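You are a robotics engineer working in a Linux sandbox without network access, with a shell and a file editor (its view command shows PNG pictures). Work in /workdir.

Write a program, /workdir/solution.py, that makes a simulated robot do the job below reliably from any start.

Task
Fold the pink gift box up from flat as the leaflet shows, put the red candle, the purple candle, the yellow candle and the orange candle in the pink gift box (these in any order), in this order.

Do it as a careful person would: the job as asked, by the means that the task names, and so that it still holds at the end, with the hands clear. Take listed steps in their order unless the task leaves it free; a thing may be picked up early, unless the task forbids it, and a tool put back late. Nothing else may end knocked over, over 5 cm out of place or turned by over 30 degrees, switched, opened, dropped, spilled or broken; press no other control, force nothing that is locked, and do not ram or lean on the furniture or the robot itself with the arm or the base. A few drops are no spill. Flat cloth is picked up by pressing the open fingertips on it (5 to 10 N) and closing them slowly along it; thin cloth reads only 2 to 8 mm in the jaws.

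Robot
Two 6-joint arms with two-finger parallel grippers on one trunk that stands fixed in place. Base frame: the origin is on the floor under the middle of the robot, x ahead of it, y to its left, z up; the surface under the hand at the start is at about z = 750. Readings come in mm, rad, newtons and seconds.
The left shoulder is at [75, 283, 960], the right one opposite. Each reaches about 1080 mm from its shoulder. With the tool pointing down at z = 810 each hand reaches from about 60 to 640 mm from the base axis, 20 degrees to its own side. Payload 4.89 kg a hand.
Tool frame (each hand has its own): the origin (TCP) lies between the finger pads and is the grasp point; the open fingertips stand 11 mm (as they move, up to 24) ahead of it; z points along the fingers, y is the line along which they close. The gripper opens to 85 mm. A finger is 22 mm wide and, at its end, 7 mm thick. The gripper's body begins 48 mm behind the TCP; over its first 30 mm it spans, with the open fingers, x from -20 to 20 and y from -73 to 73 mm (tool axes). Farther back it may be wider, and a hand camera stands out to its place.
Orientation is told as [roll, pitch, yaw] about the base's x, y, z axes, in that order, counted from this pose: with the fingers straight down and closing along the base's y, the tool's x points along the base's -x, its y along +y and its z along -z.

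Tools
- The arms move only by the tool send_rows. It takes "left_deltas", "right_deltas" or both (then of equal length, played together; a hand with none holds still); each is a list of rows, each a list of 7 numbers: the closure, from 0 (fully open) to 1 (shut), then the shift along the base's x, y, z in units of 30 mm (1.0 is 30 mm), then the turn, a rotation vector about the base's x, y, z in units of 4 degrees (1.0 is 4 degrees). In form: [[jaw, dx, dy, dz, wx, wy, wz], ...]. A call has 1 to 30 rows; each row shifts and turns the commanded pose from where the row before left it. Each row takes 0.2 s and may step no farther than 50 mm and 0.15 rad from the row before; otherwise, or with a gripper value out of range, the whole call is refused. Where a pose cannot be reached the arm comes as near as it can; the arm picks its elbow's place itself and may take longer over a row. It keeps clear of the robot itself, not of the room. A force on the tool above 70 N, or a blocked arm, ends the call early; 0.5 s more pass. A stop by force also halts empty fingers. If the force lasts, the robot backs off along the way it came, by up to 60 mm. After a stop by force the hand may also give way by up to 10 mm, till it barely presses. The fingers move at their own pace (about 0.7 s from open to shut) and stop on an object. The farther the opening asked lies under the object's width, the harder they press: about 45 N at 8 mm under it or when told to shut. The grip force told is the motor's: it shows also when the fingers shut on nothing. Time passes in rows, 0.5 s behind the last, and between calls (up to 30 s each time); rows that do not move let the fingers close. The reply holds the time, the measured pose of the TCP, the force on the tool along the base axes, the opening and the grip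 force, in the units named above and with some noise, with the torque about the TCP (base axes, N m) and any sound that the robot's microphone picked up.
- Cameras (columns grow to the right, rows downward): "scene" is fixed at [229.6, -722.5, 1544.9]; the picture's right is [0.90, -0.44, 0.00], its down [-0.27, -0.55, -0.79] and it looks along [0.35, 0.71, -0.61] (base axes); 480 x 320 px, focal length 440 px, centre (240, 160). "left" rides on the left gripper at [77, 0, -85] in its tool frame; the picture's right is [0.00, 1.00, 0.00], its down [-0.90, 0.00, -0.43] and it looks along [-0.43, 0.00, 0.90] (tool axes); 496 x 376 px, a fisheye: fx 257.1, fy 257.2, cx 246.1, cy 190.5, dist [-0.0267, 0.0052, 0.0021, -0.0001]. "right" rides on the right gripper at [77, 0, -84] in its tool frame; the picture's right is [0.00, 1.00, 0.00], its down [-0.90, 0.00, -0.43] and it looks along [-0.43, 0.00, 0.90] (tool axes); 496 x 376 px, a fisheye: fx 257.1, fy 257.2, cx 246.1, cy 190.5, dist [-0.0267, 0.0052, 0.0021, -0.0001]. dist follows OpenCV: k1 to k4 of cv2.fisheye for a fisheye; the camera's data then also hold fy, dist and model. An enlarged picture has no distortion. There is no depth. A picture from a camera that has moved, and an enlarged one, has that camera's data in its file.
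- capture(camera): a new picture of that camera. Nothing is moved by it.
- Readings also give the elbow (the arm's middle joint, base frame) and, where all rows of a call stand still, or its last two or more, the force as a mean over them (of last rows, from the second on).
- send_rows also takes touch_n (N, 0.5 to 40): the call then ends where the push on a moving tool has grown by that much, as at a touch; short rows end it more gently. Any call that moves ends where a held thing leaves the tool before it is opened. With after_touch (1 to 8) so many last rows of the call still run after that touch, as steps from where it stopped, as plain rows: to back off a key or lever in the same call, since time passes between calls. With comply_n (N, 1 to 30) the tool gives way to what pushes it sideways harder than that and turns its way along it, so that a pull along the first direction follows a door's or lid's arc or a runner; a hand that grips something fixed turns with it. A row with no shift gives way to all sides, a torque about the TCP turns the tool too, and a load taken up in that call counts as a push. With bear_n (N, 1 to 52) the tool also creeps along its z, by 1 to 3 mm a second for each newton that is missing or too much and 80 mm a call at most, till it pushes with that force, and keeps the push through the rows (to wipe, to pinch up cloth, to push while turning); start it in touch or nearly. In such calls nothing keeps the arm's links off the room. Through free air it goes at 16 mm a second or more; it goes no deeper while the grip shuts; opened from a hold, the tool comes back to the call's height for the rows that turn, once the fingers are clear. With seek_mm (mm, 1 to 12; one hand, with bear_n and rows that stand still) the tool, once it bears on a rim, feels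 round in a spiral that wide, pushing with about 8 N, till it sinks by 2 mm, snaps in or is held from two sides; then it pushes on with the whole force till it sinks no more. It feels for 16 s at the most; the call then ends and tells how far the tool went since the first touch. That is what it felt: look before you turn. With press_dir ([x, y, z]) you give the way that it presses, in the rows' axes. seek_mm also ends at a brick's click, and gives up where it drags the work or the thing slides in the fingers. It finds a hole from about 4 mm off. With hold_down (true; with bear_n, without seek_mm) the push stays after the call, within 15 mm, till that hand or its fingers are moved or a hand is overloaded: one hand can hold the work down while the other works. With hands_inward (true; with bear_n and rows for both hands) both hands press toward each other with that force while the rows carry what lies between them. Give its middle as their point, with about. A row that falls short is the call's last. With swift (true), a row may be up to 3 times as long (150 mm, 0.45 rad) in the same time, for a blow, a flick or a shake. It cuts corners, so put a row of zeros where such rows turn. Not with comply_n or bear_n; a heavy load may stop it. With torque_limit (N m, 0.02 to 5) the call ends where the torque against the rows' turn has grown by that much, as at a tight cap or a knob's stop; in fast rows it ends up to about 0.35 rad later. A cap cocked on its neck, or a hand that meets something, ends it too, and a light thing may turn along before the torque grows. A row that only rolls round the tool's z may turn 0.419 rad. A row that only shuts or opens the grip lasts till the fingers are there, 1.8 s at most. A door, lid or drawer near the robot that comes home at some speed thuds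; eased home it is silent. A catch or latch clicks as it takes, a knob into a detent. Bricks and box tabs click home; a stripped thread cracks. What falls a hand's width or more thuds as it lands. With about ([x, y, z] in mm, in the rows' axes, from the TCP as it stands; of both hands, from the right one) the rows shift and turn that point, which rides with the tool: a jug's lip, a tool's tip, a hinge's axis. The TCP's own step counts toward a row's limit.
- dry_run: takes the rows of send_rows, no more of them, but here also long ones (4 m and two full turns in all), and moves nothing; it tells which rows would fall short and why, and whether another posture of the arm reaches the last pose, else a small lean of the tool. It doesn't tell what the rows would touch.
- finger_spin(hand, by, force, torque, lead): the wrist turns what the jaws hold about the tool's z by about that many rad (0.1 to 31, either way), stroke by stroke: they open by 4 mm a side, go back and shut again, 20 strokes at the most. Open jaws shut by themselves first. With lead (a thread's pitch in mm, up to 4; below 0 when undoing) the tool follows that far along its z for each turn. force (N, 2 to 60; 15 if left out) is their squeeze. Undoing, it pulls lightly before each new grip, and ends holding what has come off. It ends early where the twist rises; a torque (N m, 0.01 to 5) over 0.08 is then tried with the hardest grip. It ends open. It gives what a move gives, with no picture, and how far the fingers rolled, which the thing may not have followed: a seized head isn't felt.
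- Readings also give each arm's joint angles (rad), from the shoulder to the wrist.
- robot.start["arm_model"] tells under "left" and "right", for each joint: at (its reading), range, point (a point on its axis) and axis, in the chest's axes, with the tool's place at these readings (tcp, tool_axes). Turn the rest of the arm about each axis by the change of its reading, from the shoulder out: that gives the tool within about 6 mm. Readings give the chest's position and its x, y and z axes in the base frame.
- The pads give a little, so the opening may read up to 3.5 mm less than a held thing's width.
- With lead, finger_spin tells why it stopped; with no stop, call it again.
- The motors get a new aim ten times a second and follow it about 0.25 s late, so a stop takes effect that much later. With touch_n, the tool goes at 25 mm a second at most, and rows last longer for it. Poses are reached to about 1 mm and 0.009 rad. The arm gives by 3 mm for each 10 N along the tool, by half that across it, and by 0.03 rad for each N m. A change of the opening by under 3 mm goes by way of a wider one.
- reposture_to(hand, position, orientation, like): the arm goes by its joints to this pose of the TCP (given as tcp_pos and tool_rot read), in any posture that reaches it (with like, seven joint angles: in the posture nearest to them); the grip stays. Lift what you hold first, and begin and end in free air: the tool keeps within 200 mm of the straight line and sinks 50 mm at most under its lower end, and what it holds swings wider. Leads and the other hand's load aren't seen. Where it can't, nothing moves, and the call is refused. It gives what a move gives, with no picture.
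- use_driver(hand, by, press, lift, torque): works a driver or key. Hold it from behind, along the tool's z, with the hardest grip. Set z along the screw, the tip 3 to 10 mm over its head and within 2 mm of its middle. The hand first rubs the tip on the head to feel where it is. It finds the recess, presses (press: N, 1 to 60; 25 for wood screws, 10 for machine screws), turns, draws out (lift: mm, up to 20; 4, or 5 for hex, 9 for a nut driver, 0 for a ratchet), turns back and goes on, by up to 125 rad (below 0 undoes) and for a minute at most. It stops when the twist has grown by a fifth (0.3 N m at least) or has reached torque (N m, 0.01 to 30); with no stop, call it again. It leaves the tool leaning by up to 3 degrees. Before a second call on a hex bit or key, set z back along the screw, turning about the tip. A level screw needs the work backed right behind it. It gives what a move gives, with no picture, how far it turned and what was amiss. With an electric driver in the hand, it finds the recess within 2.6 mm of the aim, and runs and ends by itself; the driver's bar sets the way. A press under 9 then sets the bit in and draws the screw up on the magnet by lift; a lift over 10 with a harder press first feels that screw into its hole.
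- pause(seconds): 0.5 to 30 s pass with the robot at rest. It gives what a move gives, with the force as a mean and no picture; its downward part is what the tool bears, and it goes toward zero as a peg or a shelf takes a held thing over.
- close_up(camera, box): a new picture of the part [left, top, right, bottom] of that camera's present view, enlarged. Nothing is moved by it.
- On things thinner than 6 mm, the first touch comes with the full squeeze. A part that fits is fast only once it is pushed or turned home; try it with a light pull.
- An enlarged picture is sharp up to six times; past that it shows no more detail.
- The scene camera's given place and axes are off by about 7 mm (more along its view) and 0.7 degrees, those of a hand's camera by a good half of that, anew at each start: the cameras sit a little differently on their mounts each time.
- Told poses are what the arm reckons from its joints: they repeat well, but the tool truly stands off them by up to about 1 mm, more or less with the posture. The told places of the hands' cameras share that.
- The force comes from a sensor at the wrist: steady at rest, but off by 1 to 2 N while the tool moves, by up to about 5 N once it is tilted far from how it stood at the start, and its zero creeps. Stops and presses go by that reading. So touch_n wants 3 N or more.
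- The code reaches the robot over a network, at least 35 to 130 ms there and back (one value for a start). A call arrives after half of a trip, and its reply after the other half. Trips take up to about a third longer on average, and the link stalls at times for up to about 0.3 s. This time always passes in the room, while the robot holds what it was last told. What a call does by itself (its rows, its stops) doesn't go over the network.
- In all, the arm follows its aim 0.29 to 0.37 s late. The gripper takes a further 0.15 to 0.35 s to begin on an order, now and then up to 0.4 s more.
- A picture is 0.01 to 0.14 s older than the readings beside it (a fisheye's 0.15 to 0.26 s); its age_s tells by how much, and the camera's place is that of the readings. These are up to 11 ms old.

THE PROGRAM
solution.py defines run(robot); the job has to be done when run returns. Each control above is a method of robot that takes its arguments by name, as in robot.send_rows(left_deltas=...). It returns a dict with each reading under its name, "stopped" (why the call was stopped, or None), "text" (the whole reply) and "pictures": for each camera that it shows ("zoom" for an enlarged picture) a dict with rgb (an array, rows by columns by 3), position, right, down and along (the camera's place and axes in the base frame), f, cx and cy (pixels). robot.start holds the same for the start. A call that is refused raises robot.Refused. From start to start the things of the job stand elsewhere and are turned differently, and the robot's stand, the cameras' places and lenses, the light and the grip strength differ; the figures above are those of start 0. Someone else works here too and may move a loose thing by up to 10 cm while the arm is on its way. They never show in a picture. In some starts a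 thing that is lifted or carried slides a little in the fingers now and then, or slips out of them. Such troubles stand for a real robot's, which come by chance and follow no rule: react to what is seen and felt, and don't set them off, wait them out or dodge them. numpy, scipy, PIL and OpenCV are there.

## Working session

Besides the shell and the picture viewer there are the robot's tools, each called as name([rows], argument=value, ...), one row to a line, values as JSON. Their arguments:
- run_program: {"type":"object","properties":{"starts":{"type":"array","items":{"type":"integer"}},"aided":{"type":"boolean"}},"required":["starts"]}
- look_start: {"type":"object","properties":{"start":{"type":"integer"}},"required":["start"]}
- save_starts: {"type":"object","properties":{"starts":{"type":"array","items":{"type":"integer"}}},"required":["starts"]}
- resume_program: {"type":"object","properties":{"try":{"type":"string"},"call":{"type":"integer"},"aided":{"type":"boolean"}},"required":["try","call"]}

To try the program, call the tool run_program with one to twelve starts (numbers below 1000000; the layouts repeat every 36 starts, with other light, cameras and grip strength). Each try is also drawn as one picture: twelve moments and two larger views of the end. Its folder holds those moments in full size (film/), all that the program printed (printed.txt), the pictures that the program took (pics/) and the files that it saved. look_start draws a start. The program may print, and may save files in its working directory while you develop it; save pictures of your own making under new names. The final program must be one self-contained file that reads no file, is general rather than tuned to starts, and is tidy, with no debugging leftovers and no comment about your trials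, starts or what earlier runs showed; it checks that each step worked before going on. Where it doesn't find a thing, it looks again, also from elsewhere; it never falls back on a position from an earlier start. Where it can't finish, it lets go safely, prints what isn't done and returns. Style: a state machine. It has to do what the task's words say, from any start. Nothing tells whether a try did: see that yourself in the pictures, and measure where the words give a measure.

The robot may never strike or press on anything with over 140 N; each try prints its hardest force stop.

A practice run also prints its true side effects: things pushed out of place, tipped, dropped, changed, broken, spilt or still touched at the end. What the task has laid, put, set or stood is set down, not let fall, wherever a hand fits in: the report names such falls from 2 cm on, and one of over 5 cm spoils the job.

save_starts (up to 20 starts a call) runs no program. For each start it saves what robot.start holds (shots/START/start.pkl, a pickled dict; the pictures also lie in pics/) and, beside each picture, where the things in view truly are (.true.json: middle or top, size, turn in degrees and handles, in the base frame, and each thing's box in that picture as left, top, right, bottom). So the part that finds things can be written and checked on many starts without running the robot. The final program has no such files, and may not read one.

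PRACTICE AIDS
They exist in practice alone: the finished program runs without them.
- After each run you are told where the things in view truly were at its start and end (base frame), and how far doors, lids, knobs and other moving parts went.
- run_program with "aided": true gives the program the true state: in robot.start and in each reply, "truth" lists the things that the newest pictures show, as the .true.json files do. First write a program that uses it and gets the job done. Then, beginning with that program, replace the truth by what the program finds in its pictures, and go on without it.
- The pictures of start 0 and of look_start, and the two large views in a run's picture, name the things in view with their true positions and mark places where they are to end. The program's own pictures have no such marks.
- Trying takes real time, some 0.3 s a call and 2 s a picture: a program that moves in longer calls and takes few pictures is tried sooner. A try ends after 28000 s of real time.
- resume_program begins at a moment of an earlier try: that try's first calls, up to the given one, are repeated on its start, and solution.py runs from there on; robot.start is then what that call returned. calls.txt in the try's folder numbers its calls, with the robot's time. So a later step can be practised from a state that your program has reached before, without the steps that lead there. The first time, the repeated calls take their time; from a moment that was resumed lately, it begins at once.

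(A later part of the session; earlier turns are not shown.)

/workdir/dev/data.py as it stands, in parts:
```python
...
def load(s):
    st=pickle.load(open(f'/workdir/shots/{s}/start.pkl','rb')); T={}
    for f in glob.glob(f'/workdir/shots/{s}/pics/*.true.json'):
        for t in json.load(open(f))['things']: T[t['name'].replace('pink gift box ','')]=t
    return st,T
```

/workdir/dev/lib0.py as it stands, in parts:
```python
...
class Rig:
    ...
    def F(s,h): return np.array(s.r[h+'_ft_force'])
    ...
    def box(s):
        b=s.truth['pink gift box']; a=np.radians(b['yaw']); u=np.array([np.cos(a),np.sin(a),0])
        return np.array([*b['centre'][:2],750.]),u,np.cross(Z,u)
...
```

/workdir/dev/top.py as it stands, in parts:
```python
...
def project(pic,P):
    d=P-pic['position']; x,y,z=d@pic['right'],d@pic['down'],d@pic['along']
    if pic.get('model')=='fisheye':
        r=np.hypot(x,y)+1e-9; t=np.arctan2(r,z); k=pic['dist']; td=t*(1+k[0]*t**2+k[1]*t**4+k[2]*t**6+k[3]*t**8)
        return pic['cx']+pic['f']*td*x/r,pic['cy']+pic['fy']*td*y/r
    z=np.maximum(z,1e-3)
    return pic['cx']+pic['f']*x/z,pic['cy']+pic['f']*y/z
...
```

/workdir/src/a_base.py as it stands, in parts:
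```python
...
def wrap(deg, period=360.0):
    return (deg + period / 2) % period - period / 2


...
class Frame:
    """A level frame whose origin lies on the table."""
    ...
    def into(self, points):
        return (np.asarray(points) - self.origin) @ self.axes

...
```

```bash
cd /workdir; cat dev/rec.py dev/rec2.py dev/rec3.py; cat dev/e17.py dev/e19.py dev/e20.py
```

```text
def axes(g,ref):
    c,u,v=g.box(); u=u*np.sign(u@ref); return c,u,np.cross(Z,u)
TIPS=np.array([[sx*11,sy*y,-z] for sx in (1,-1) for sy in (1,-1) for y,z in ((7,0),(13,6))],float)
def touch(P,m,R,hingeaxis):
    """tip position so that the closed fingers touch the plane (P, normal m) at P"""
    V=TIPS@R.T; d=V@m; w=np.exp(-(d-d.min())/1.5); V0=(V*w[:,None]).sum(0)/w.sum()
    V0=V0-hingeaxis*(V0@hingeaxis); V0=V0+m*(d.min()-V0@m)
    return P-V0
def workR(v): return fx(-Z,-v*np.sign(v[0]))
def holdL(g,H,T,d,x,leandeg,N):
    R=tilt(d,leandeg)@fx(-Z,x)
    T=T+(2.8+max(7*cs(leandeg)[1],13*cs(leandeg)[1]-6*cs(leandeg)[0]))*Z
    g.go(H,tp(T+80*Z,R)); g.go(H,tp(T+4*Z,R),step=15,hold=1)
    g.grip(H,0,hold=6,bear_n=N,hold_down=True,press_dir=[0,0,-1]); g.say('hold',H)
def wall(g,h,ref,s,du,du2,final=146,N=14):
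    c,u,v=axes(g,ref); n=-s*v; o=c-66.5*n+du*u+1.4*Z
    R=fx(-Z,u)
    at=lambda a,r: o-r*cs(a)[0]*n+r*cs(a)[1]*Z
    E=at(0,53.4)-7*n
    g.go(h,tp(E-5*n+70*Z,R)); g.go(h,tp(E-5*n+3*Z,R),step=15,hold=1)
    g.by(h,[0,0,-7],step=1,touch_n=3); z0=g.pose(h)[0][2]-24.2; print('table',z0)
    g.by(h,.6*Z,hold=1); g.by(h,12*n,step=1,touch_n=6); g.say('edge',h); print((g.pose(h)[0]-o)@n+7)
    g.grip(h,0,hold=4,bear_n=N,press_dir=list(n)); g.say('load',h); print(g.F('right'))
    p=g.cmd[h][0]
    g.go(h,[(p+at(a,53.4)-at(0,53.4),R) for a in range(4,45,5)],hold=3,bear_n=N,press_dir=list(unit(o-at(12,53)))); st(g,h,'lift1')
    g.by(h,-30*n,step=10); sync(g,h); st(g,h,'free')
    c,u,v=axes(g,ref); n=-s*v; o=c-66.5*n+du*u+1.4*Z
    def second(a):
        d=np.interp(a,[8,14,30,60],[0,3.5,3.5,0])
        return o-((53.4-d)*cs(a)[0]+1.4*cs(a)[1]+13)*n+((53.4-d)*cs(a)[1]-np.interp(a,[45,90],[12,18]))*Z
    g.go(h,tp(second(14)-7*n,R),step=15)
    for rng in (range(14,30,4),range(32,60,6),range(62,91,7)):
        g.go(h,[tp(second(a),R) for a in rng]); st(g,h,'second')
    g.by(h,-16*n-5*Z); g.by(h,(du2-du)*u); o=o+(du2-du)*u
    m=lambda a:-cs(a)[1]*n-cs(a)[0]*Z
    pt=lambda a,r=40:touch(at(a,r)+1.4*m(a),m(a),R,u)
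    g.go(h,[tp(pt(a),R) for a in list(range(80,final,6))+[final]],step=6,hold=2); st(g,h,'over')
    g.take(g.robot.pause(seconds=6)); st(g,h,'wait')
    g.go(h,[tp(pt(a)+2*m(a),R) for a in range(final,70,-15)],step=12); g.by(h,50*Z); st(g,h,'done')
def ear(g,h,ref,s,final=158):
    c,u,v=axes(g,ref); n=-s*v; o=c-66.5*n+95*u
    R=workR(v)
    def at(a,r=42):
        e=cs(a)[0]*u+cs(a)[1]*n; m=cs(a)[1]*u-cs(a)[0]*n
        return o+r*e+m*(1.4+11*abs(m@R[:,0])+13*abs(m@R[:,1]))+Z*np.interp(a,[5,50],[7,30])
    g.go(h,tp(at(-40)+80*Z,R)); g.go(h,tp(at(-40),R),step=15)
    for a0 in (-35,1,37,73):
        g.go(h,[tp(at(a),R) for a in range(a0,min(95,a0+36),9)]); st(g,h,'ear%d'%(a0+27))
        if np.linalg.norm(g.F(h))>12: raise SystemExit
    g.go(h,[tp(at(a),R) for a in list(range(100,final,10))+[final]],hold=1); st(g,h,'earover')
    g.take(g.robot.pause(seconds=6)); st(g,h,'wait')
    g.go(h,[tp(at(a),R) for a in range(final-15,80,-15)]); g.by(h,60*Z,step=20); st(g,h,'eardone')

def flap(g,h,ref):
    c,u,v=axes(g,ref); R=workR(v); o=c+98.3*u+1.4*Z; L=112.
    at=lambda a,r: o+r*cs(a)[0]*u+r*cs(a)[1]*Z
    E=at(0,L)+7*u
    g.go(h,tp(E+5*u+90*Z,R)); g.go(h,tp(E+5*u+3*Z,R),step=15,hold=1)
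    g.by(h,[0,0,-7],step=1,touch_n=3); g.by(h,-12*u,step=1,touch_n=5); g.say('edge',h); print((g.pose(h)[0]-o)@u-7)
    for i in range(3):
        g.grip(h,0,hold=2); f=g.F(h)@u; g.say('load',h)
        if f>6: break
        g.by(h,-u*(8-f)/3.3,step=1)
    p=g.cmd[h][0]
    for rng in (range(2,13,2),range(14,27,3),range(29,42,3)):
        g.go(h,[(p+at(a,L-2-min(a,15)/15)-at(0,L-2),R) for a in rng]); st(g,h,'lift')
    g.grip(h,0,hold=5)
    g.by(h,40*u,step=15); st(g,h,'free'); g.snap('right')
def flap2(g,h,ref):
    c,u,v=axes(g,ref); R=workR(v); o=c+98.3*u+1.4*Z; L=112.
    def second(a):
        d=np.interp(a,[8,12,30,60],[0,2.5,2.5,1])
        return o+((L-d)*cs(a)[0]+1.4*cs(a)[1]+13)*u+((L-d)*cs(a)[1]-np.interp(a,[45,90],[14,20]))*Z
    g.go(h,tp(second(8)+5*u,R),step=15)
    for rng in (range(8,30,3),range(32,60,4),range(62,91,4)):
        g.go(h,[tp(second(a),R) for a in rng]); st(g,h,'second')
    g.snap('right')
    top=c+95*u+54.4*Z
    m=lambda b: cs(b)[0]*u+cs(b)[1]*Z
    pt=lambda b,r=40: touch(top-r*cs(b)[1]*u+r*cs(b)[0]*Z+3.4*m(b),m(b),R,v)
    for rng in (range(0,31,6),range(36,61,6),range(66,91,6)):
        g.go(h,[tp(pt(b),R) for b in rng],hold=1); st(g,h,'roll'); g.snap('right')
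def MF(g,h): return np.array(g.r[h+'_mean force'])
def to_edge(g,h,E,n,R,hw,N):
    """E: edge point at table level, n: push direction"""
    S=E-(hw+7)*n
    g.go(h,tp(S+80*Z,R)); g.go(h,[tp(S+6*Z,R)],step=20); g.go(h,tp(S-1.3*Z,R),step=2,hold=3)
    dz=g.pose(h)[0][2]-24.2-750; print('table %.1f'%dz,MF(g,h))
    g.go(h,[tp(S+(dz-.4)*Z,R),tp(E-hw*n+(dz-.4)*Z+1.5*n,R)],step=2,hold=3)
    for i in range(4):
        f=-MF(g,h)@n; print('  f %.1f'%f,'at %.1f z %.1f'%((g.pose(h)[0]-E)@n+hw,g.pose(h)[0][2]-774.2-dz))
        if f>N-1.5: break
        g.by(h,n*(N-f)/2.7,step=1.5,hold=3)

def wall2(g,h,ref,s,du,du2,final=160,N=14,wait=6):
    c,u,v=axes(g,ref); n=-s*v; o=c-66.5*n+du*u+1.4*Z
    R=fx(-Z,n*np.sign(-n[0]))
    to_edge(g,h,o-53.4*n-1.4*Z,n,R,11,N)
    p=g.cmd[h][0]; r0=53.4-N/2.7
    P=lambda x,z:(p-(x-r0)*n+z*Z,R)
    arc=lambda f:P(r0-53.4+53.4*cs(f)[0]+f/25,53.4*cs(f)[1])
    for rng in (range(2,17,3),range(20,33,4),range(36,53,4)):
        g.go(h,[arc(f) for f in rng]); st(g,h,'f%d'%rng[-1])
    g.go(h,[P(30,36),P(26,32),P(14,34),P(1,36)],step=4); st(g,h,'up')
    g.by(h,-12*n); g.by(h,(du2-du)*u); o=o+(du2-du)*u
    at=lambda a,r: o-r*cs(a)[0]*n+r*cs(a)[1]*Z
    m=lambda a:-cs(a)[1]*n-cs(a)[0]*Z
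    pt=lambda a,r=40:touch(at(a,r)+1.4*m(a),m(a),R,u)
    g.go(h,[tp(pt(a),R) for a in list(range(80,final,6))+[final]],step=6,hold=2); st(g,h,'over')
    g.take(g.robot.pause(seconds=wait)); st(g,h,'wait')
    g.go(h,[tp(pt(a)+2*m(a),R) for a in range(final,70,-15)],step=12); g.by(h,50*Z); st(g,h,'done')
def flap3(g,h,ref):
    c,u,v=axes(g,ref)
    R=fx(-Z,u); o=c+98.3*u
    g.go(h,tp(o+110*u+110*Z,R))
    to_edge(g,h,o+111.2*u,-u,R,11,6.5)
    p=g.cmd[h][0]; x0=108.7
    P=lambda x,z:(p+(x-x0)*u+z*Z,R)
    arc=lambda f:P(x0-54.8+54.8*cs(f)[0]-f/50,54.8*cs(f)[1])
    g.go(h,[arc(f) for f in list(range(2,17,3))+list(range(20,49,4))]); st(g,h,'f48')
    g.go(h,[P(88,38),P(87,32)],step=3); st(g,h,'down')
    r=98.4; a0=28
    g.go(h,[P(r*cs(a0+a)[0],r*cs(a0+a)[1]-14) for a in range(4,37,4)]); st(g,h,'rot36')
    x,z=r*cs(a0+36)[0],r*cs(a0+36)[1]-14
    R2=workR(v); ax=logR(R2@R.T)
    g.go(h,[tp(o+(x+11*cs(a)[0]+13*cs(a)[1])*u+z*Z,rv(ax*a/90)@R) for a in range(6,91,6)]); st(g,h,'turned')
    Q=lambda x,z,w:tp(o+(x+w/2)*u+z*Z,R2,w)     # x: the inner finger's pad
    x+=13
    g.go(h,[Q(x,z,w) for w in range(4,41,4)]); st(g,h,'opened'); g.snap('right')
    g.go(h,[Q(40,78,40),Q(24,82,40),Q(8,83,40),Q(-8,80,40),Q(-20,72,40)],step=5); st(g,h,'up'); g.snap('right')
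    g.go(h,[Q(-26,62,40),Q(-27,54,40)],step=3); st(g,h,'flat'); g.snap('right')
def close(g,h,ref):
    c,u,v=axes(g,ref); o=c+98.3*u; R2=workR(v)
    Q=lambda x,z,w:tp(o+(x+w/2)*u+z*Z,R2,w)
    g.go(h,[Q(-27,44,36),Q(-27,36,32)],step=3); st(g,h,'d36'); g.snap('right')
    g.go(h,[Q(-25,26,28),Q(-22,18,25)],step=3); st(g,h,'d18'); g.snap('right')
    for w in (20,16,12,8):
        g.go(h,Q(-3.4-w/2-(w-8)/3,18,w),hold=2); st(g,h,'w%d'%w); g.say('',h)
    g.go(h,Q(-3.4-12,18,24),hold=2); g.by(h,70*Z,step=15); st(g,h,'end'); print(g.r['text'][:300]); g.snap('right'); g.snap('left')

def to_edge(g,h,E,n,R,hw,N):
    S=E-(hw+7)*n
    g.go(h,tp(S+80*Z,R)); g.go(h,[tp(S+6*Z,R)],step=20,hold=3); f0=MF(g,h); g.cmd[h]=(g.pose(h)[0],R)
    g.go(h,tp(S-1.2*Z,R),step=2,hold=3)
    for i in range(3):
        if MF(g,h)[2]-f0[2]>2: break
        g.by(h,-1.1*Z,hold=3)
    z0=g.pose(h)[0][2]; print('table %.1f'%(z0-774.2),MF(g,h)-f0)
    g.by(h,8.5*n+Z*((MF(g,h)-f0)[2]-2.5)/3.3,step=2,hold=3)
    for i in range(4):
        F=MF(g,h)-f0; f=-F@n; dz=g.pose(h)[0][2]-z0; print('  f %.1f'%f,'at %.1f z %.1f'%((g.pose(h)[0]-E)@n+hw,dz),F)
        if f>N-1.5: break
        g.by(h,(n-.15*Z)*(N-f)/2.7,step=1.5,hold=3)
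def wall3(g,h,ref,s,du,du2,final=160,N=20,wait=6):
    c,u,v=axes(g,ref); n=-s*v; o=c-66.5*n+du*u+1.4*Z
    R=fx(-Z,n*np.sign(-n[0]))
    to_edge(g,h,o-53.4*n-1.4*Z,n,R,11,N)
    p=g.cmd[h][0]; r0=53.4-N/2.9
    P=lambda f,r=r0:(p-(r*cs(f)[0]-r0)*n+r*cs(f)[1]*Z,R)
    g.go(h,[P(f) for f in range(4,45,4)],hold=5); st(g,h,'top')
    g.go(h,P(36,75),step=10); st(g,h,'free')
    def second(a):
        d=np.interp(a,[8,14,30,60],[0,3.5,3.5,0])
        return o-((53.4-d)*cs(a)[0]+1.4*cs(a)[1]+11)*n+((53.4-d)*cs(a)[1]-np.interp(a,[45,90],[12,18]))*Z
    g.go(h,tp(second(14)-7*n,R),step=15); sync(g,h)
    g.go(h,[tp(second(a),R) for a in [*range(14,30,4),*range(32,60,6),*range(62,91,7)]]); st(g,h,'second')
    g.by(h,-16*n-5*Z); g.by(h,(du2-du)*u); o=o+(du2-du)*u
    at=lambda a,r: o-r*cs(a)[0]*n+r*cs(a)[1]*Z
    m=lambda a:-cs(a)[1]*n-cs(a)[0]*Z
    pt=lambda a,r=40:touch(at(a,r)+1.4*m(a),m(a),R,u)
    g.go(h,[tp(pt(a),R) for a in list(range(80,final,6))+[final]],step=6,hold=2); st(g,h,'over')
    g.take(g.robot.pause(seconds=wait)); st(g,h,'wait')
    g.go(h,[tp(pt(a)+2*m(a),R) for a in range(final,70,-15)],step=12); g.by(h,50*Z); st(g,h,'done')
def flap3(g,h,ref):
    c,u,v=axes(g,ref)
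    R=fx(-Z,u); o=c+98.3*u
    g.go(h,tp(o+110*u+110*Z,R))
    to_edge(g,h,o+111.2*u,-u,R,11,8)
    p=g.cmd[h][0]; x0=111.2-8/2.9
    P=lambda f,r:(p+(r*cs(f)[0]-52)*u+r*cs(f)[1]*Z,R)
    g.go(h,[P(f,52) for f in range(4,49,4)],hold=8); st(g,h,'f48')
    g.go(h,P(36,80),step=10); st(g,h,'free')
    P=lambda x,z:tp(o+(x+11)*u+z*Z,R)
    g.go(h,P(116,3),step=15); sync(g,h)
    g.go(h,[P(56.4+53*cs(f)[0],53*cs(f)[1]-12) for f in range(16,57,5)]); st(g,h,'curl')
    r=98.4; a0=28
    g.go(h,[P(r*cs(a0+a)[0],r*cs(a0+a)[1]-14) for a in range(4,37,4)]); st(g,h,'rot36')
    x,z=r*cs(a0+36)[0],r*cs(a0+36)[1]-14
    R2=workR(v); ax=logR(R2@R.T)
    g.go(h,[tp(o+(x+11*cs(a)[0]+13*cs(a)[1])*u+z*Z,rv(ax*a/90)@R) for a in range(6,91,6)]); st(g,h,'turned')
    Q=lambda x,z,w:tp(o+(x+w/2)*u+z*Z,R2,w)     # x: the inner finger's pad
    x+=13
    g.go(h,[Q(x,z,w) for w in range(4,41,4)]); st(g,h,'opened'); g.snap('right')
    g.go(h,[Q(40,78,40),Q(24,82,40),Q(8,83,40),Q(-8,80,40),Q(-20,72,40)],step=5); st(g,h,'up'); g.snap('right')
    g.go(h,[Q(-26,62,40),Q(-27,54,40)],step=3); st(g,h,'flat'); g.snap('right')

def load(g,h,want,f0,tol=1.5,n=5,k=3.3):
    """step the aim until the force on the tool is `want`"""
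    for i in range(n):
        e=want-(MF(g,h)-f0)
        if np.linalg.norm(e)<tol: break
        g.by(h,-e/k,step=2,hold=3)
    print('  load',h,i,MF(g,h)-f0,'want',want,g.pose(h)[0])
def holdP(g,H,T,d,x,leandeg,N=38):
    R=tilt(d,leandeg)@fx(-Z,x)
    T=T+(2.8+max(7*cs(leandeg)[1],13*cs(leandeg)[1]-6*cs(leandeg)[0]))*Z
    g.go(H,tp(T+80*Z,R)); g.go(H,tp(T+4*Z,R),step=15,hold=3); g.hf0=MF(g,H)
    g.by(H,-7*Z,step=2,hold=3); load(g,H,N*Z,g.hf0,tol=3)
def brace(g,H,n,side,N=38): load(g,H,N*Z+side*n,g.hf0,tol=2.5)
def to_edge(g,h,E,n,R,hw,N):
    S=E-(hw+7)*n
    g.go(h,tp(S+80*Z,R)); g.go(h,[tp(S+6*Z,R)],step=20,hold=3); f0=MF(g,h); g.cmd[h]=(g.pose(h)[0],R)
    g.go(h,tp(S-1.2*Z,R),step=2,hold=3)
    for i in range(3):
        if MF(g,h)[2]-f0[2]>2: break
        g.by(h,-1.1*Z,hold=3)
    z0=g.pose(h)[0][2]; print('table %.1f'%(z0-774.2),MF(g,h)-f0)
    g.by(h,8.5*n+Z*((MF(g,h)-f0)[2]-2.5)/3.3,step=2,hold=3)
    load(g,h,-N*n+2*Z,f0,tol=1+N/12,k=3.1); print('  at %.1f z %.1f'%((g.pose(h)[0]-E)@n+hw,g.pose(h)[0][2]-z0))
def nudge(g,h,ref,s,du=60):
    c,u,v=axes(g,ref); n=-s*v; o=c-66.5*n+du*u; R=workR(v)
    g.go(h,tp(o-30*n+100*Z,R)); g.go(h,[tp(o-30*n+35*Z,R),tp(o-6*n+35*Z,R)],step=10,hold=3); st(g,h,'nudge')
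    g.go(h,[tp(o-25*n+35*Z,R),tp(o-25*n+100*Z,R)],step=20); st(g,h,'nudged')
def MF(g,h): return np.array(g.r.get(h+'_mean force',g.r[h+'_ft_force']))
def run(robot):
    g=Rig(robot); h='left'; H='right'; ref=np.array([0,1.,0]); c,u,v=axes(g,ref)
    s=np.sign(v[0])
    holdP(g,H,c-40*u,-u,-s*v,27); g.snap('right'); brace(g,H,-s*v,9)
    wall3(g,h,ref,s,-10,50,final=156,N=19); print(g.F(H)-g.hf0)
    g.snap('right')
    g.by(h,40*Z)
    g.go(h,tp(c+70*u-s*120*v+130*Z,workR(v))); brace(g,H,s*v,9)
    wall3(g,h,ref,-s,-10,50,final=156,N=19); print(g.F(H)-g.hf0); brace(g,H,v,0)
    g.snap('right')
    g.go(h,tp(c+120*u+120*Z,workR(v))); g.snap('left')
    ear(g,h,ref,s,150); ear(g,h,ref,-s,150)
    nudge(g,h,ref,-s); nudge(g,h,ref,s)
    g.snap('right'); g.snap('left')
    flap3(g,h,ref); close(g,h,ref)
def run(robot):
    g=Rig(robot); g.jaw={'left':1-32/85,'right':1}; g.snap('right'); h='left'; H='right'; ref=np.array([0,1.,0]); c,u,v=axes(g,ref)
    o=c+98.3*u; R2=workR(v); print(g.r.get('text')[:100])
    Q=lambda x,z,w:tp(o+(x+w/2)*u+z*Z,R2,w)
    def go(tag,way,**k):
        for i in range(3):
            r=g.go(h,way,**k)
            if not r['stopped']: break
            way=way[-1:]
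        st(g,h,tag); p,R=g.pose(h); w=g.r['left_gripper_width']; print('     pad x %.1f tip z %.1f w %.1f grip %.1f'%((p-o)@u-w/2,p[2]-750-tipz(w),w,g.r['left_grasp_force']),g.F(H))
    go('a',[Q(-28,24,34),Q(-28,14,33)],step=3)
    go('b',[Q(-27,5,31)],step=3,hold=2); g.snap('right')
    for w in (24,18,12,6,0):
        go('w%d'%w,[tp(o+(2-max(w,10)/2)*u+5*Z,R2,max(w,10))[:2]+(w,)],hold=3,step=2)
    g.snap('right')
    g.go(h,Q(-3.4-12,6,24),hold=2); g.by(h,80*Z,step=15); st(g,h,'end'); g.snap('right'); g.snap('left')
def run(robot):
    g=Rig(robot); g.jaw={'left':1-31/85,'right':1}; g.snap('right'); h='left'; H='right'; ref=np.array([0,1.,0]); c,u,v=axes(g,ref)
    o=c+98.3*u; R2=workR(v)
    Q=lambda x,z,w:tp(o+(x+w/2)*u+z*Z,R2,w)
    def go(tag,way,**k):
        for i in range(3):
            r=g.go(h,way,**k)
            if not r['stopped']: break
            way=way[-1:]
        st(g,h,tag); p,R=g.pose(h); w=g.r['left_gripper_width']; print('     pad x %.1f tip z %.1f w %.1f grip %.1f'%((p-o)@u-w/2,p[2]-750-tipz(w),w,g.r['left_grasp_force']),g.F(H))
    go('sq',[tp(o+(2-w/2)*u+5.5*Z,R2,w) for w in (26,22,18,14,10)]+[tp(o-3*u+5.5*Z,R2,10)[:2]+(0,)],hold=3)
    go('open',[Q(-3.4-10,6,20)],hold=2); g.by(h,66*Z,step=20)
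    for du in (-5,):
        g.go(h,tp(o+du*u+66*Z,R2),hold=3); f0=MF(g,h)
        for z in (56,54,52,50,48): go('z%d'%z,[tp(o+du*u+z*Z,R2)],hold=2,step=2)
    g.by(h,80*Z,step=15); st(g,h,'end'); g.snap('right'); g.snap('left')
```

```bash
cd /workdir; cat /tmp/t1.py; cat dev/data.py dev/top.py dev/mont.py dev/pr.sh
```

```text
import sys; sys.path.insert(0,'/workdir/dev')
exec(open('/workdir/src/a_base.py').read())
from data import load
from top import project
import pickle
STEP=5
xs,ys=np.arange(0,1600,STEP),np.arange(-1300,1000,STEP)
G=np.stack([*np.meshgrid(xs,ys,indexing='ij'),np.full((len(xs),len(ys)),TABLE)],-1)
def tops(pic,G):
    im=np.log(cv2.GaussianBlur(pic['rgb'].astype('f'),(0,0),1)+4); x,y=project(pic,G); H,W=im.shape[:2]
    ok=(x>1)&(x<W-2)&(y>1)&(y<H-2)&((G-pic['position'])@pic['along']>1)
    t=cv2.remap(im,x.astype('f'),y.astype('f'),cv2.INTER_LINEAR)
    return t,ok
def fit(st,W=740):
    g=np.zeros(G.shape[:2]+(2,)); n=np.zeros(G.shape[:2])
    for cam,pic in st['pictures'].items():
        t,ok=tops(pic,G); rg=t[...,0]-t[...,1]; bg=t[...,2]-t[...,1]
        ok&=(t[...,1]>4.2)&(abs(rg-.04)<.17)&(bg<.12)&(bg>-.35)
        f=bg-rg
        w=cv2.GaussianBlur(ok.astype('f'),(0,0),2); f=cv2.GaussianBlur(f*ok,(0,0),2)/(w+1e-6); good=cv2.erode((w>.25).astype('u1'),np.ones((3,3)))>0
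        d=np.stack(np.gradient(f),-1); g+=np.clip(d,-.05,.05)*good[...,None]; n+=good
    g=(g/np.maximum(n,1)[...,None]**.5).astype('f')
    best=(-1,)
    for yaw in np.arange(-80,80,1.):
        F=Frame(0,0,yaw); a,b=np.arange(100,1500,STEP),np.arange(-900,1100,STEP)
        P=F.out(np.stack([*np.meshgrid(a,b,indexing='ij'),np.zeros((len(a),len(b)))],-1))
        q=cv2.remap(g,((P[...,1]-ys[0])/STEP).astype('f'),((P[...,0]-xs[0])/STEP).astype('f'),cv2.INTER_LINEAR)
        gu=np.cumsum(q@F.u[:2],1); gv=np.cumsum(q@F.v[:2],0); w=W//STEP; d=500//STEP
        side=gv[d:]-gv[:-d]
        sc=(gu[:-d,w:]-gu[:-d,:-w])-side[:,w:]+side[:,:-w]
        i,j=np.unravel_index(sc.argmax(),sc.shape)
        if sc[i,j]>best[0]: best=(sc[i,j],Frame(*F.at(a[i],b[j+w])[:2],yaw),side[i,j+w-30:j+w+30].argmin()-30,side[i,max(j-30,0):j+30].argmax()-30)
    return best
out=[]; D={}
for s in range(36):
    st,T=load(s); b=fit(st); F=b[1]; D[s]=(*F.origin[:2],F.yaw)
    bx=T['pink gift box']
    print(s,'%.1f'%b[0],F,b[2:],'box',F.into(bx['centre'])[:2].round(),wrap(bx['yaw']-F.yaw-90,180),*[F.into(T[c+' candle']['centre'])[:2].round() for c in ('red','purple','yellow','orange')],'L',F.into([60,420,0])[:2].round(),'R',F.into([60,-420,0])[:2].round())
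    a,bb=np.arange(750,-100,-4),np.arange(100,-900,-4); P=F.out(np.stack([*np.meshgrid(a,bb,indexing='ij'),np.zeros((len(a),len(bb)))],-1))
    t,ok=tops(st['pictures']['scene'],P); im=((np.exp(t)-4)*ok[...,None]).clip(0,255).astype('u1')
    cv2.rectangle(im,(25,12),(25+185,187),(0,255,0),1); cv2.line(im,(0,87),(250,87),(255,255,0),1); cv2.putText(im,str(s),(2,205),0,.6,(255,255,0),2); out.append(im)
pickle.dump(D,open('/workdir/dev/desks.pkl','wb'))
cv2.imwrite('/tmp/a.png',np.vstack([np.hstack(out[i:i+8]+[out[0]*0]*(8-len(out[i:i+8]))) for i in range(0,36,8)])[...,::-1])
import pickle,json,glob,numpy as np
def load(s):
    st=pickle.load(open(f'/workdir/shots/{s}/start.pkl','rb')); T={}
    for f in glob.glob(f'/workdir/shots/{s}/pics/*.true.json'):
        for t in json.load(open(f))['things']: T[t['name'].replace('pink gift box ','')]=t
    return st,T
import numpy as np,pickle,cv2,sys
def project(pic,P):
    d=P-pic['position']; x,y,z=d@pic['right'],d@pic['down'],d@pic['along']
    if pic.get('model')=='fisheye':
        r=np.hypot(x,y)+1e-9; t=np.arctan2(r,z); k=pic['dist']; td=t*(1+k[0]*t**2+k[1]*t**4+k[2]*t**6+k[3]*t**8)
        return pic['cx']+pic['f']*td*x/r,pic['cy']+pic['fy']*td*y/r
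    z=np.maximum(z,1e-3)
    return pic['cx']+pic['f']*x/z,pic['cy']+pic['f']*y/z
if __name__=='__main__':
  out=[]
  for s in map(int,sys.argv[1:]):
    st=pickle.load(open(f'/workdir/shots/{s}/start.pkl','rb'))
    X,Y=np.meshgrid(np.arange(1400,-50,-2.5),np.arange(900,-1100,-2.5),indexing='ij')
    P=np.stack([X,Y,X*0+750],-1); pic=st['pictures']['scene']; u,v=project(pic,P)
    im=cv2.remap(pic['rgb'],u.astype('f'),v.astype('f'),cv2.INTER_LINEAR)
    px=lambda x,y:(int((900-y)/2.5),int((1400-x)/2.5))
    for x in range(0,1400,200): cv2.line(im,px(x,900),px(x,-1100),(0,255,0),1); cv2.putText(im,str(x),px(x,900),0,.4,(255,255,0))
    for y in range(-1000,900,200): cv2.line(im,px(0,y),px(1400,y),(0,255,0),1); cv2.putText(im,str(y),px(1370,y),0,.4,(255,255,0))
    for y in (420,-420): cv2.circle(im,px(60,y),5,(255,0,0),-1); cv2.circle(im,px(60,y),int(900/2.5),(255,0,0),1)
    out.append(im)
  W=np.vstack([np.hstack(out[i:i+2]) for i in range(0,len(out),2)])
  cv2.imwrite('/tmp/a.png',W[...,::-1])
import sys,glob
from PIL import Image,ImageDraw
# usage: mont.py cols scale files...
cols=int(sys.argv[1]); sc=float(sys.argv[2]); fs=sys.argv[3:]
ims=[Image.open(f).convert('RGB') for f in fs]
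w=int(max(i.size[0] for i in ims)*sc); h=int(max(i.size[1] for i in ims)*sc)
W=Image.new('RGB',(w*min(cols,len(ims)),h*((len(ims)+cols-1)//cols)))
for i,im in enumerate(ims):
    im=im.resize((int(im.size[0]*sc),int(im.size[1]*sc)),Image.LANCZOS); ImageDraw.Draw(im).text((3,3),fs[i].split('/')[-1][:-4],fill='yellow')
    W.paste(im,(w*(i%cols),h*(i//cols)))
W.save('/tmp/a.png')
#!/bin/bash
# print the last run's output
d=$(ls -d /workdir/runs/* | tail -1); cut -c1-${2:-200} $d/printed.txt | head -${1:-60}
```

```bash
cd /workdir; ls runs | tail -12; ls runs/036_start3 runs/036_start3/film; python dev/mont.py 2 1.6 start0/pics/000_scene.png shots/1/pics/*scene.png start0/pics/000_left.png start0/pics/000_right.png; python - <<'E'
import sys; sys.path.insert(0,'dev')
from data import load
st,T=load(0)
print(st['arm_model'])
for k,v in T.items(): print(k,{a:b for a,b in v.items() if a not in('name',)})
E
```

```text
029_start3
030_start3
031_start3
032_start3
033_start3
034_start3
035_start3
036_start3
037_start15
037_start16
037_start34
037_start6
runs/036_start3:
calls.txt
film
film.png
pics
printed.txt
solution.py

runs/036_start3/film:
00_206s.png
01_206s.png
02_206s.png
03_217s.png
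04_217s.png
05_217s.png
06_217s.png
07_217s.png
08_217s.png
09_226s.png
10_226s.png
11_226s.png
{'left': {'at': [-0.11188, -0.20926, 0.0, 2.12319, 1.91358, 1.5708, -0.11048], 'range': [[-2.96706, 2.96706], [-1.65806, 1.95477], [0.0, 0.0], [0.03491, 2.86234], [-1.15192, 4.76475], [-2.96706, 2.96706], [-3.05433, 3.05433]], 'point': [[60.0, 420.0, 0.0], [75.4, 282.9, 0.0], [75.4, 282.9, 0.0], [-26.9, 403.2, 415.7], [339.9, 444.4, 283.9], [354.1, 318.2, 283.9], [453.4, 329.3, 183.8]], 'axis': [[0.0, 0.0, -1.0], [-0.1116, 0.9938, 0.0], [0.0, 0.0, 0.0], [-0.1116, 0.9938, 0.0], [0.1116, -0.9938, 0.0], [0.9938, 0.1116, -0.0003], [0.0003, 0.0001, 1.0]], 'slides': [False, False, False, False, False, False, False], 'tcp': [453.4, 329.3, 41.8], 'tool_axes': [[-1.0, -0.0014, 0.0003], [-0.0014, 1.0, -0.0001], [-0.0003, -0.0001, -1.0]]}, 'right': {'at': [0.38153, 0.23126, 0.0, 1.44915, 1.68145, 1.56975, 0.38205], 'range': [[-2.96706, 2.96706], [-1.65806, 1.95477], [0.0, 0.0], [0.03491, 2.86234], [-1.15192, 4.76475], [-2.96706, 2.96706], [-3.05433, 3.05433]], 'point': [[60.0, -420.0, 0.0], [8.6, -291.9, 0.0], [8.6, -291.9, 0.0], [147.8, -377.2, 413.7], [509.4, -232.1, 370.8], [462.1, -114.3, 370.8], [555.0, -76.9, 270.9]], 'axis': [[0.0, 0.0, 1.0], [-0.3724, 0.9281, 0.0], [0.0, 0.0, 0.0], [-0.3724, 0.9281, 0.0], [0.3724, -0.9281, 0.0], [-0.9281, -0.3724, -0.001], [0.0006, 0.0013, -1.0]], 'slides': [False, False, False, False, False, False, False], 'tcp': [555.0, -76.7, 128.9], 'tool_axes': [[-1.0, 0.0004, -0.0006], [0.0004, 1.0, 0.0013], [0.0006, 0.0013, -1.0]]}}
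pink gift box {'centre': [643.0, 216.0, 751.0], 'size': [196.0, 133.0, 3.0], 'yaw': -74.0, 'tilt': 0, 'foot_top_z': [750.0, 753.0], 'box': [113, 198, 245, 284]}
red candle {'centre': [525.0, 426.0, 769.0], 'size': [48.0, 48.0, 39.0], 'yaw': -64.0, 'tilt': 0, 'foot_top_z': [750.0, 789.0], 'box': [297, 168, 335, 209]}
inside {'top': [647.0, 217.0, 753.0], 'size': [152.0, 106.0], 'yaw': -74.0}
purple candle {'centre': [805.0, 287.0, 769.0], 'size': [48.0, 48.0, 39.0], 'yaw': 154.0, 'tilt': 0, 'foot_top_z': [750.0, 789.0], 'box': [211, 301, 237, 327]}
yellow candle {'centre': [737.0, -83.0, 769.0], 'size': [48.0, 48.0, 39.0], 'yaw': -169.0, 'tilt': 0, 'foot_top_z': [750.0, 789.0], 'box': [48, 258, 75, 288]}
orange candle {'centre': [649.0, -91.0, 769.0], 'size': [48.0, 48.0, 39.0], 'yaw': 158.0, 'tilt': 0, 'foot_top_z': [750.0, 789.0], 'box': [30, 225, 57, 256]}
left front ear {'centre': [520.0, 310.0, 751.0], 'handles': [[517.0, 335.0, 751.0]], 'moves': 'turns', 'axis': [0.96, 0.28, 0.0], 'pivot': [527.0, 281.0, 751.0], 'now': 0.0, 'shut_open': [90.0, 0.0], 'box': [208, 163, 258, 198]}
left wall top {'centre': [600.0, 365.0, 751.0], 'moves': 'turns', 'axis': [0.96, 0.28, 0.0], 'pivot': [601.0, 361.0, 751.0], 'now': 0.0, 'shut_open': [90.0, 0.0], 'box': [256, 192, 279, 259]}
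left inner wall {'centre': [592.0, 393.0, 751.0], 'handles': [[587.0, 410.0, 751.0]], 'moves': 'turns', 'axis': [0.96, 0.28, 0.0], 'pivot': [599.0, 368.0, 751.0], 'now': 0.0, 'shut_open': [90.0, 0.0], 'box': [260, 184, 310, 258]}
left outer wall {'centre': [608.0, 336.0, 751.0], 'moves': 'turns', 'axis': [0.96, 0.28, 0.0], 'pivot': [616.0, 310.0, 751.0], 'now': 0.0, 'shut_open': [90.0, 0.0], 'box': [221, 189, 276, 266]}
front wall {'centre': [553.0, 190.0, 751.0], 'moves': 'turns', 'axis': [-0.28, 0.96, 0.0], 'pivot': [579.0, 197.0, 751.0], 'now': 0.0, 'shut_open': [90.0, 0.0], 'box': [102, 167, 219, 228]}
left back ear {'centre': [697.0, 361.0, 751.0], 'handles': [[686.0, 384.0, 751.0]], 'moves': 'turns', 'axis': [0.96, 0.28, 0.0], 'pivot': [707.0, 333.0, 751.0], 'now': 0.0, 'shut_open': [90.0, 0.0], 'box': [244, 260, 283, 285]}
right front ear {'centre': [589.0, 71.0, 751.0], 'handles': [[600.0, 48.0, 751.0]], 'moves': 'turns', 'axis': [-0.96, -0.28, 0.0], 'pivot': [579.0, 99.0, 751.0], 'now': 0.0, 'shut_open': [90.0, 0.0], 'box': [82, 199, 115, 231]}
right inner wall {'centre': [694.0, 39.0, 751.0], 'handles': [[699.0, 21.0, 751.0]], 'moves': 'turns', 'axis': [-0.96, -0.28, 0.0], 'pivot': [687.0, 64.0, 751.0], 'now': 0.0, 'shut_open': [90.0, 0.0], 'box': [75, 231, 113, 281]}
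back wall {'centre': [733.0, 242.0, 751.0], 'moves': 'turns', 'axis': [0.28, -0.96, 0.0], 'pivot': [707.0, 234.0, 751.0], 'now': -0.0, 'shut_open': [90.0, 0.0], 'box': [152, 263, 251, 303]}
right wall top {'centre': [686.0, 67.0, 751.0], 'moves': 'turns', 'axis': [-0.96, -0.28, 0.0], 'pivot': [685.0, 70.0, 751.0], 'now': 0.0, 'shut_open': [90.0, 0.0], 'box': [93, 231, 113, 265]}
```

View /tmp/a.png

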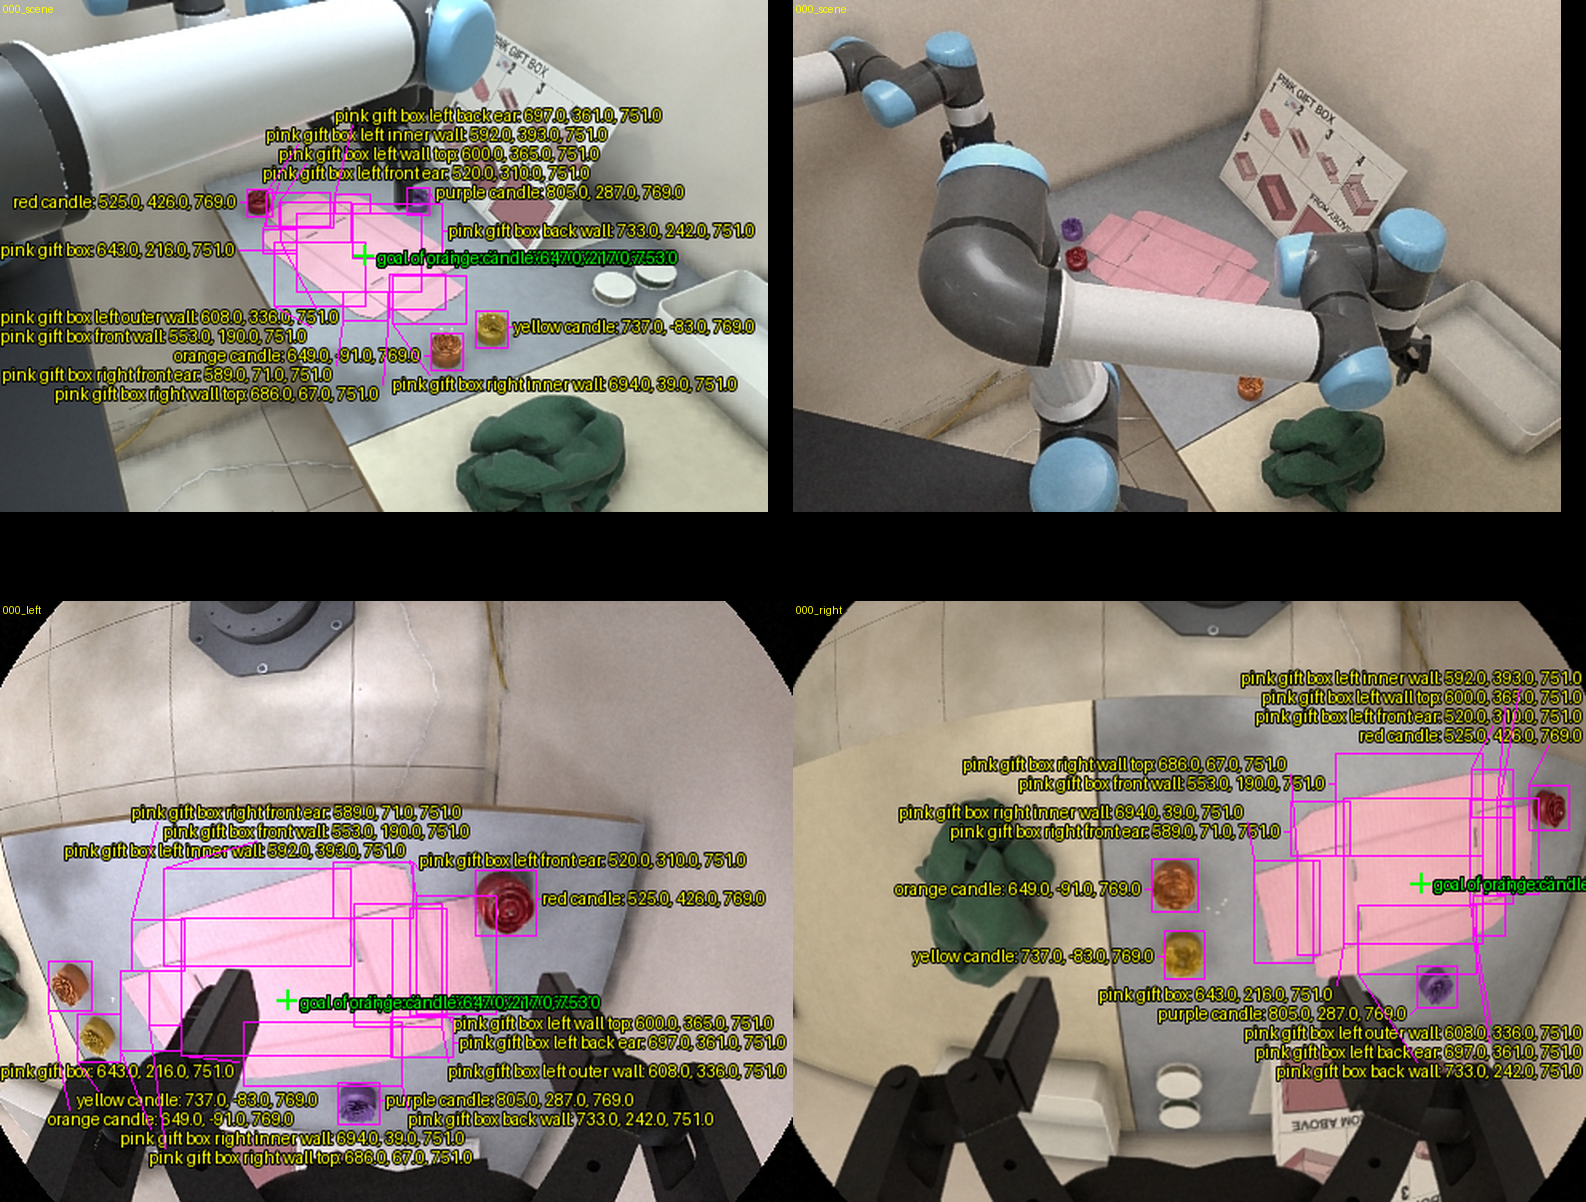

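```bash
cd /workdir; cat > /tmp/t2.py <<'E'
import sys,pickle; sys.path.insert(0,'/workdir/dev')
exec(open('/workdir/src/a_base.py').read())
from data import load
D=pickle.load(open('dev/desks.pkl','rb'))
B={'L':np.array([60,420]),'R':np.array([60,-420])}
for s in range(36):
    st,T=load(s); F=Frame(*D[s]); bx=T['pink gift box']; d=lambda p,h:int(np.linalg.norm(np.array(p[:2])-B[h]))
    c=F.into(bx['centre'])
    print('%2d %3d L(%4d,%4d) box(%3d,%4d,%3d) d %4d %4d |'%(s,F.yaw,*F.into([60,420,0])[:2],*c[:2],wrap(bx['yaw']-F.yaw-90,180),d(bx['centre'],'L'),d(bx['centre'],'R')),' '.join('(%3d,%4d)%d'%(*F.into(T[k+' candle']['centre'])[:2],min(d(T[k+' candle']['centre'],h) for h in 'LR')) for k in ('red','purple','yellow','orange')))
E
python /tmp/t2.py; ls runs/037_start34/pics runs/036_start3/pics | head -40; ls runs | head -40 | tr '\n' ' '
```

```text
 0   0 L(-390,-155) box(192,-359, 16) d  617  862 | ( 74,-149)465 (354,-288)756 (286,-658)756 (198,-666)674
 1 -45 L(-804,-225) box(220,-352, 28) d 1032  635 | ( 42,-241)631 ( 73,-152)725 (310,-613)560 (179,-703)407
 2 -45 L(-894,-275) box(264,-356, -4) d 1161  762 | (243, -75)962 (101,-130)841 ( 47,-615)431 (162,-608)531
 3   0 L(-290,-150) box(145,-373,-20) d  489  755 | (174, -73)471 (374,-219)668 ( 57,-723)438 (205,-686)581
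 4 -44 L(-858,-211) box(242,-388, 13) d 1115  671 | ( 82,-146)758 (337, -52)978 (167,-667)466 ( 42,-666)351
 5   0 L(-385,-150) box(199,-324, 35) d  610  886 | ( 71, -51)467 (167,-123)553 (105,-672)584 (178,-696)636
 6   0 L(-290,-150) box(247,-307, -2) d  560  869 | (165, -80)461 (398,-140)689 (182,-651)581 (284,-678)654
 7 -45 L(-804,-225) box(234,-277,-33) d 1040  701 | (191, -42)875 (101, -66)815 (148,-560)442 (239,-614)494
 8 -45 L(-809,-230) box(264,-364, 16) d 1082  665 | (125,-154)751 (220, -75)866 ( 64,-536)402 (236,-658)481
 9   0 L(-385,-150) box(194,-352,-50) d  614  862 | (272,-134)658 (146,-137)532 (140,-679)611 (348,-671)800
10   0 L(-385,-145) box(203,-409, 28) d  645  823 | ( 79, -82)469 (227, -77)616 ( 90,-646)584 (377,-600)854
11 -45 L(-804,-225) box(171,-343,  9) d  983  610 | (187, -67)850 (290, -99)877 (122,-602)397 (251,-659)488
12 -45 L(-799,-330) box(242,-358, 36) d 1042  721 | (142,-105)889 (222,-123)908 ( 75,-514)497 (260,-614)559
13 -45 L(-799,-330) box(239,-377, 40) d 1040  705 | ( 85,-155)821 (227, -93)937 (176,-638)477 ( 82,-570)456
14 -45 L(-804,-335) box(208,-418,  9) d 1016  661 | (391, -73)1046 (317,-209)893 (116,-650)429 (109,-735)374
15   0 L(-390,-150) box(243,-410, 18) d  685  859 | (114,-114)506 (282,-107)674 (331,-739)764 ( 65,-585)609
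16   0 L(-435,-205) box(198,-338,-15) d  647  949 | ( 82, -56)538 (279, -74)726 ( 66,-577)624 (300,-642)839
17 -45 L(-849,-330) box(160,-332, 16) d 1009  723 | (345, -63)1050 (321,-146)968 ( 64,-514)519 (252,-708)551
18   0 L(-390,-245) box(269,-298, -2) d  662 1027 | (124,-168)520 (194, -65)611 ( 73,-640)609 (163,-491)606
19   0 L(-190,-240) box(187,-456,-16) d  435  729 | (149, -91)370 (248, -47)479 (310,-666)649 (219,-659)586
20 -45 L(-844,-275) box(225,-426, 10) d 1080  650 | (124,-156)806 (344,-186)906 ( 80,-501)494 (214,-708)492
21 -45 L(-804,-230) box(150,-353,-15) d  962  593 | (146, -51)851 (367,-166)875 (114,-656)366 (319,-583)581
22   0 L(-535,-245) box(195,-324,  6) d  734 1054 | (331, -68)883 ( 99, -75)656 ( 84,-731)713 (168,-694)804
23 -45 L(-804,-325) box(194,-425, 71) d 1004  639 | ( 90,-153)823 (211, -60)957 ( 55,-587)425 (234,-667)511
24 -45 L(-849,-230) box(145,-354,-12) d 1002  617 | ( 95, -70)832 (192, -60)885 (119,-686)399 (220,-603)524
25 -45 L(-844,-230) box(175,-372, 49) d 1030  621 | (176, -73)863 (360,-117)934 ( 80,-633)382 (192,-641)479
26 -45 L(-809,-340) box(254,-361, 53) d 1064  741 | ( 95,-148)845 (186, -74)949 (127,-694)418 (220,-665)512
27   0 L(-395,-195) box(115,-425, 18) d  560  795 | ( 58,-114)461 (255,-113)656 (318,-637)817 ( 92,-657)617
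28   0 L(-440,-200) box(174,-298, 68) d  622  963 | ( 69,-104)518 (270,-104)717 (369,-657)895 (109,-588)673
29 -45 L(-804,-325) box(283,-415, 27) d 1091  706 | (111,-138)845 (335,-110)975 (164,-628)474 (357,-649)629
30 -44 L(-798,-211) box(228,-376, -8) d 1040  624 | (369, -88)933 (110, -68)814 (382,-518)667 ( 68,-567)376
31   0 L(-235,-200) box(167,-383, 18) d  442  770 | (313,-203)549 (278, -69)530 (156,-697)520 (278,-721)604
32 -45 L(-804,-330) box(176,-341, -2) d  980  699 | (282, -63)992 (124, -87)901 (255,-639)546 (167,-667)457
33 -45 L(-844,-330) box(216,-340, -3) d 1060  747 | ( 69,-194)796 ( 83,-109)881 (127,-650)466 (367,-503)748
34   0 L(-440,-145) box(268,-405, -1) d  755  916 | (153,-126)594 (315, -77)758 (104,-492)646 (230,-658)746
35   0 L(-390,-200) box(201,-368,-38) d  615  895 | ( 48,-151)441 (142, -74)547 (274,-601)776 (372,-566)846
runs/036_start3/pics:
142_right.json
142_right.png
143_right.json
143_right.png
155_right.json
155_right.png
156_left.json
156_left.png

runs/037_start34/pics:
000_left.json
000_left.png
000_right.json
000_right.png
000_scene.json
000_scene.png
002_right.json
002_right.png
007_right.json
007_right.png
010_right.json
010_right.png
017_left.json
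017_left.png
023_left.json
023_left.png
003_start6 004_start6 005_start6 006_start6 007_start6 008_start6 009_start11 010_start11 011_start22 012_start3 013_start3 014_start3 015_start3 016_start3 017_start3 018_start3 019_start3 020_start3 021_start3 022_start3 023_start3 024_start3 025_start3 026_start3 027_start3 028_start3 029_start3 030_start3 031_start3 032_start3 033_start3 034_start3 035_start3 036_start3 037_start15 037_start16 037_start34 037_start6 
```

```bash
cd /workdir; cat > /tmp/t3.py <<'E'
import sys,pickle; sys.path.insert(0,'/workdir/dev')
exec(open('/workdir/src/a_base.py').read())
from data import load
from top import project
D=pickle.load(open('dev/desks.pkl','rb'))
out=[]
for s in map(int,sys.argv[1:]):
    st,T=load(s); F=Frame(*D[s])
    a,b=np.arange(700,-60,-3),np.arange(60,-900,-3); P=F.out(np.stack([*np.meshgrid(a,b,indexing='ij'),np.zeros((len(a),len(b)))],-1))
    row=[]
    for c in ('scene','right' if F.yaw<-20 else 'left'):
        pic=st['pictures'][c]; x,y=project(pic,P); im=cv2.remap(pic['rgb'],x.astype('f'),y.astype('f'),cv2.INTER_LINEAR); cv2.putText(im,str(s),(2,245),0,.6,(255,255,0),2); row.append(im)
    out.append(np.hstack(row))
cv2.imwrite('/tmp/a.png',np.vstack([np.hstack(out[i:i+2]) for i in range(0,len(out),2)])[...,::-1])
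E
python /tmp/t3.py 0 2 6 14 17 22 29 30
```

```text
(no output)
```

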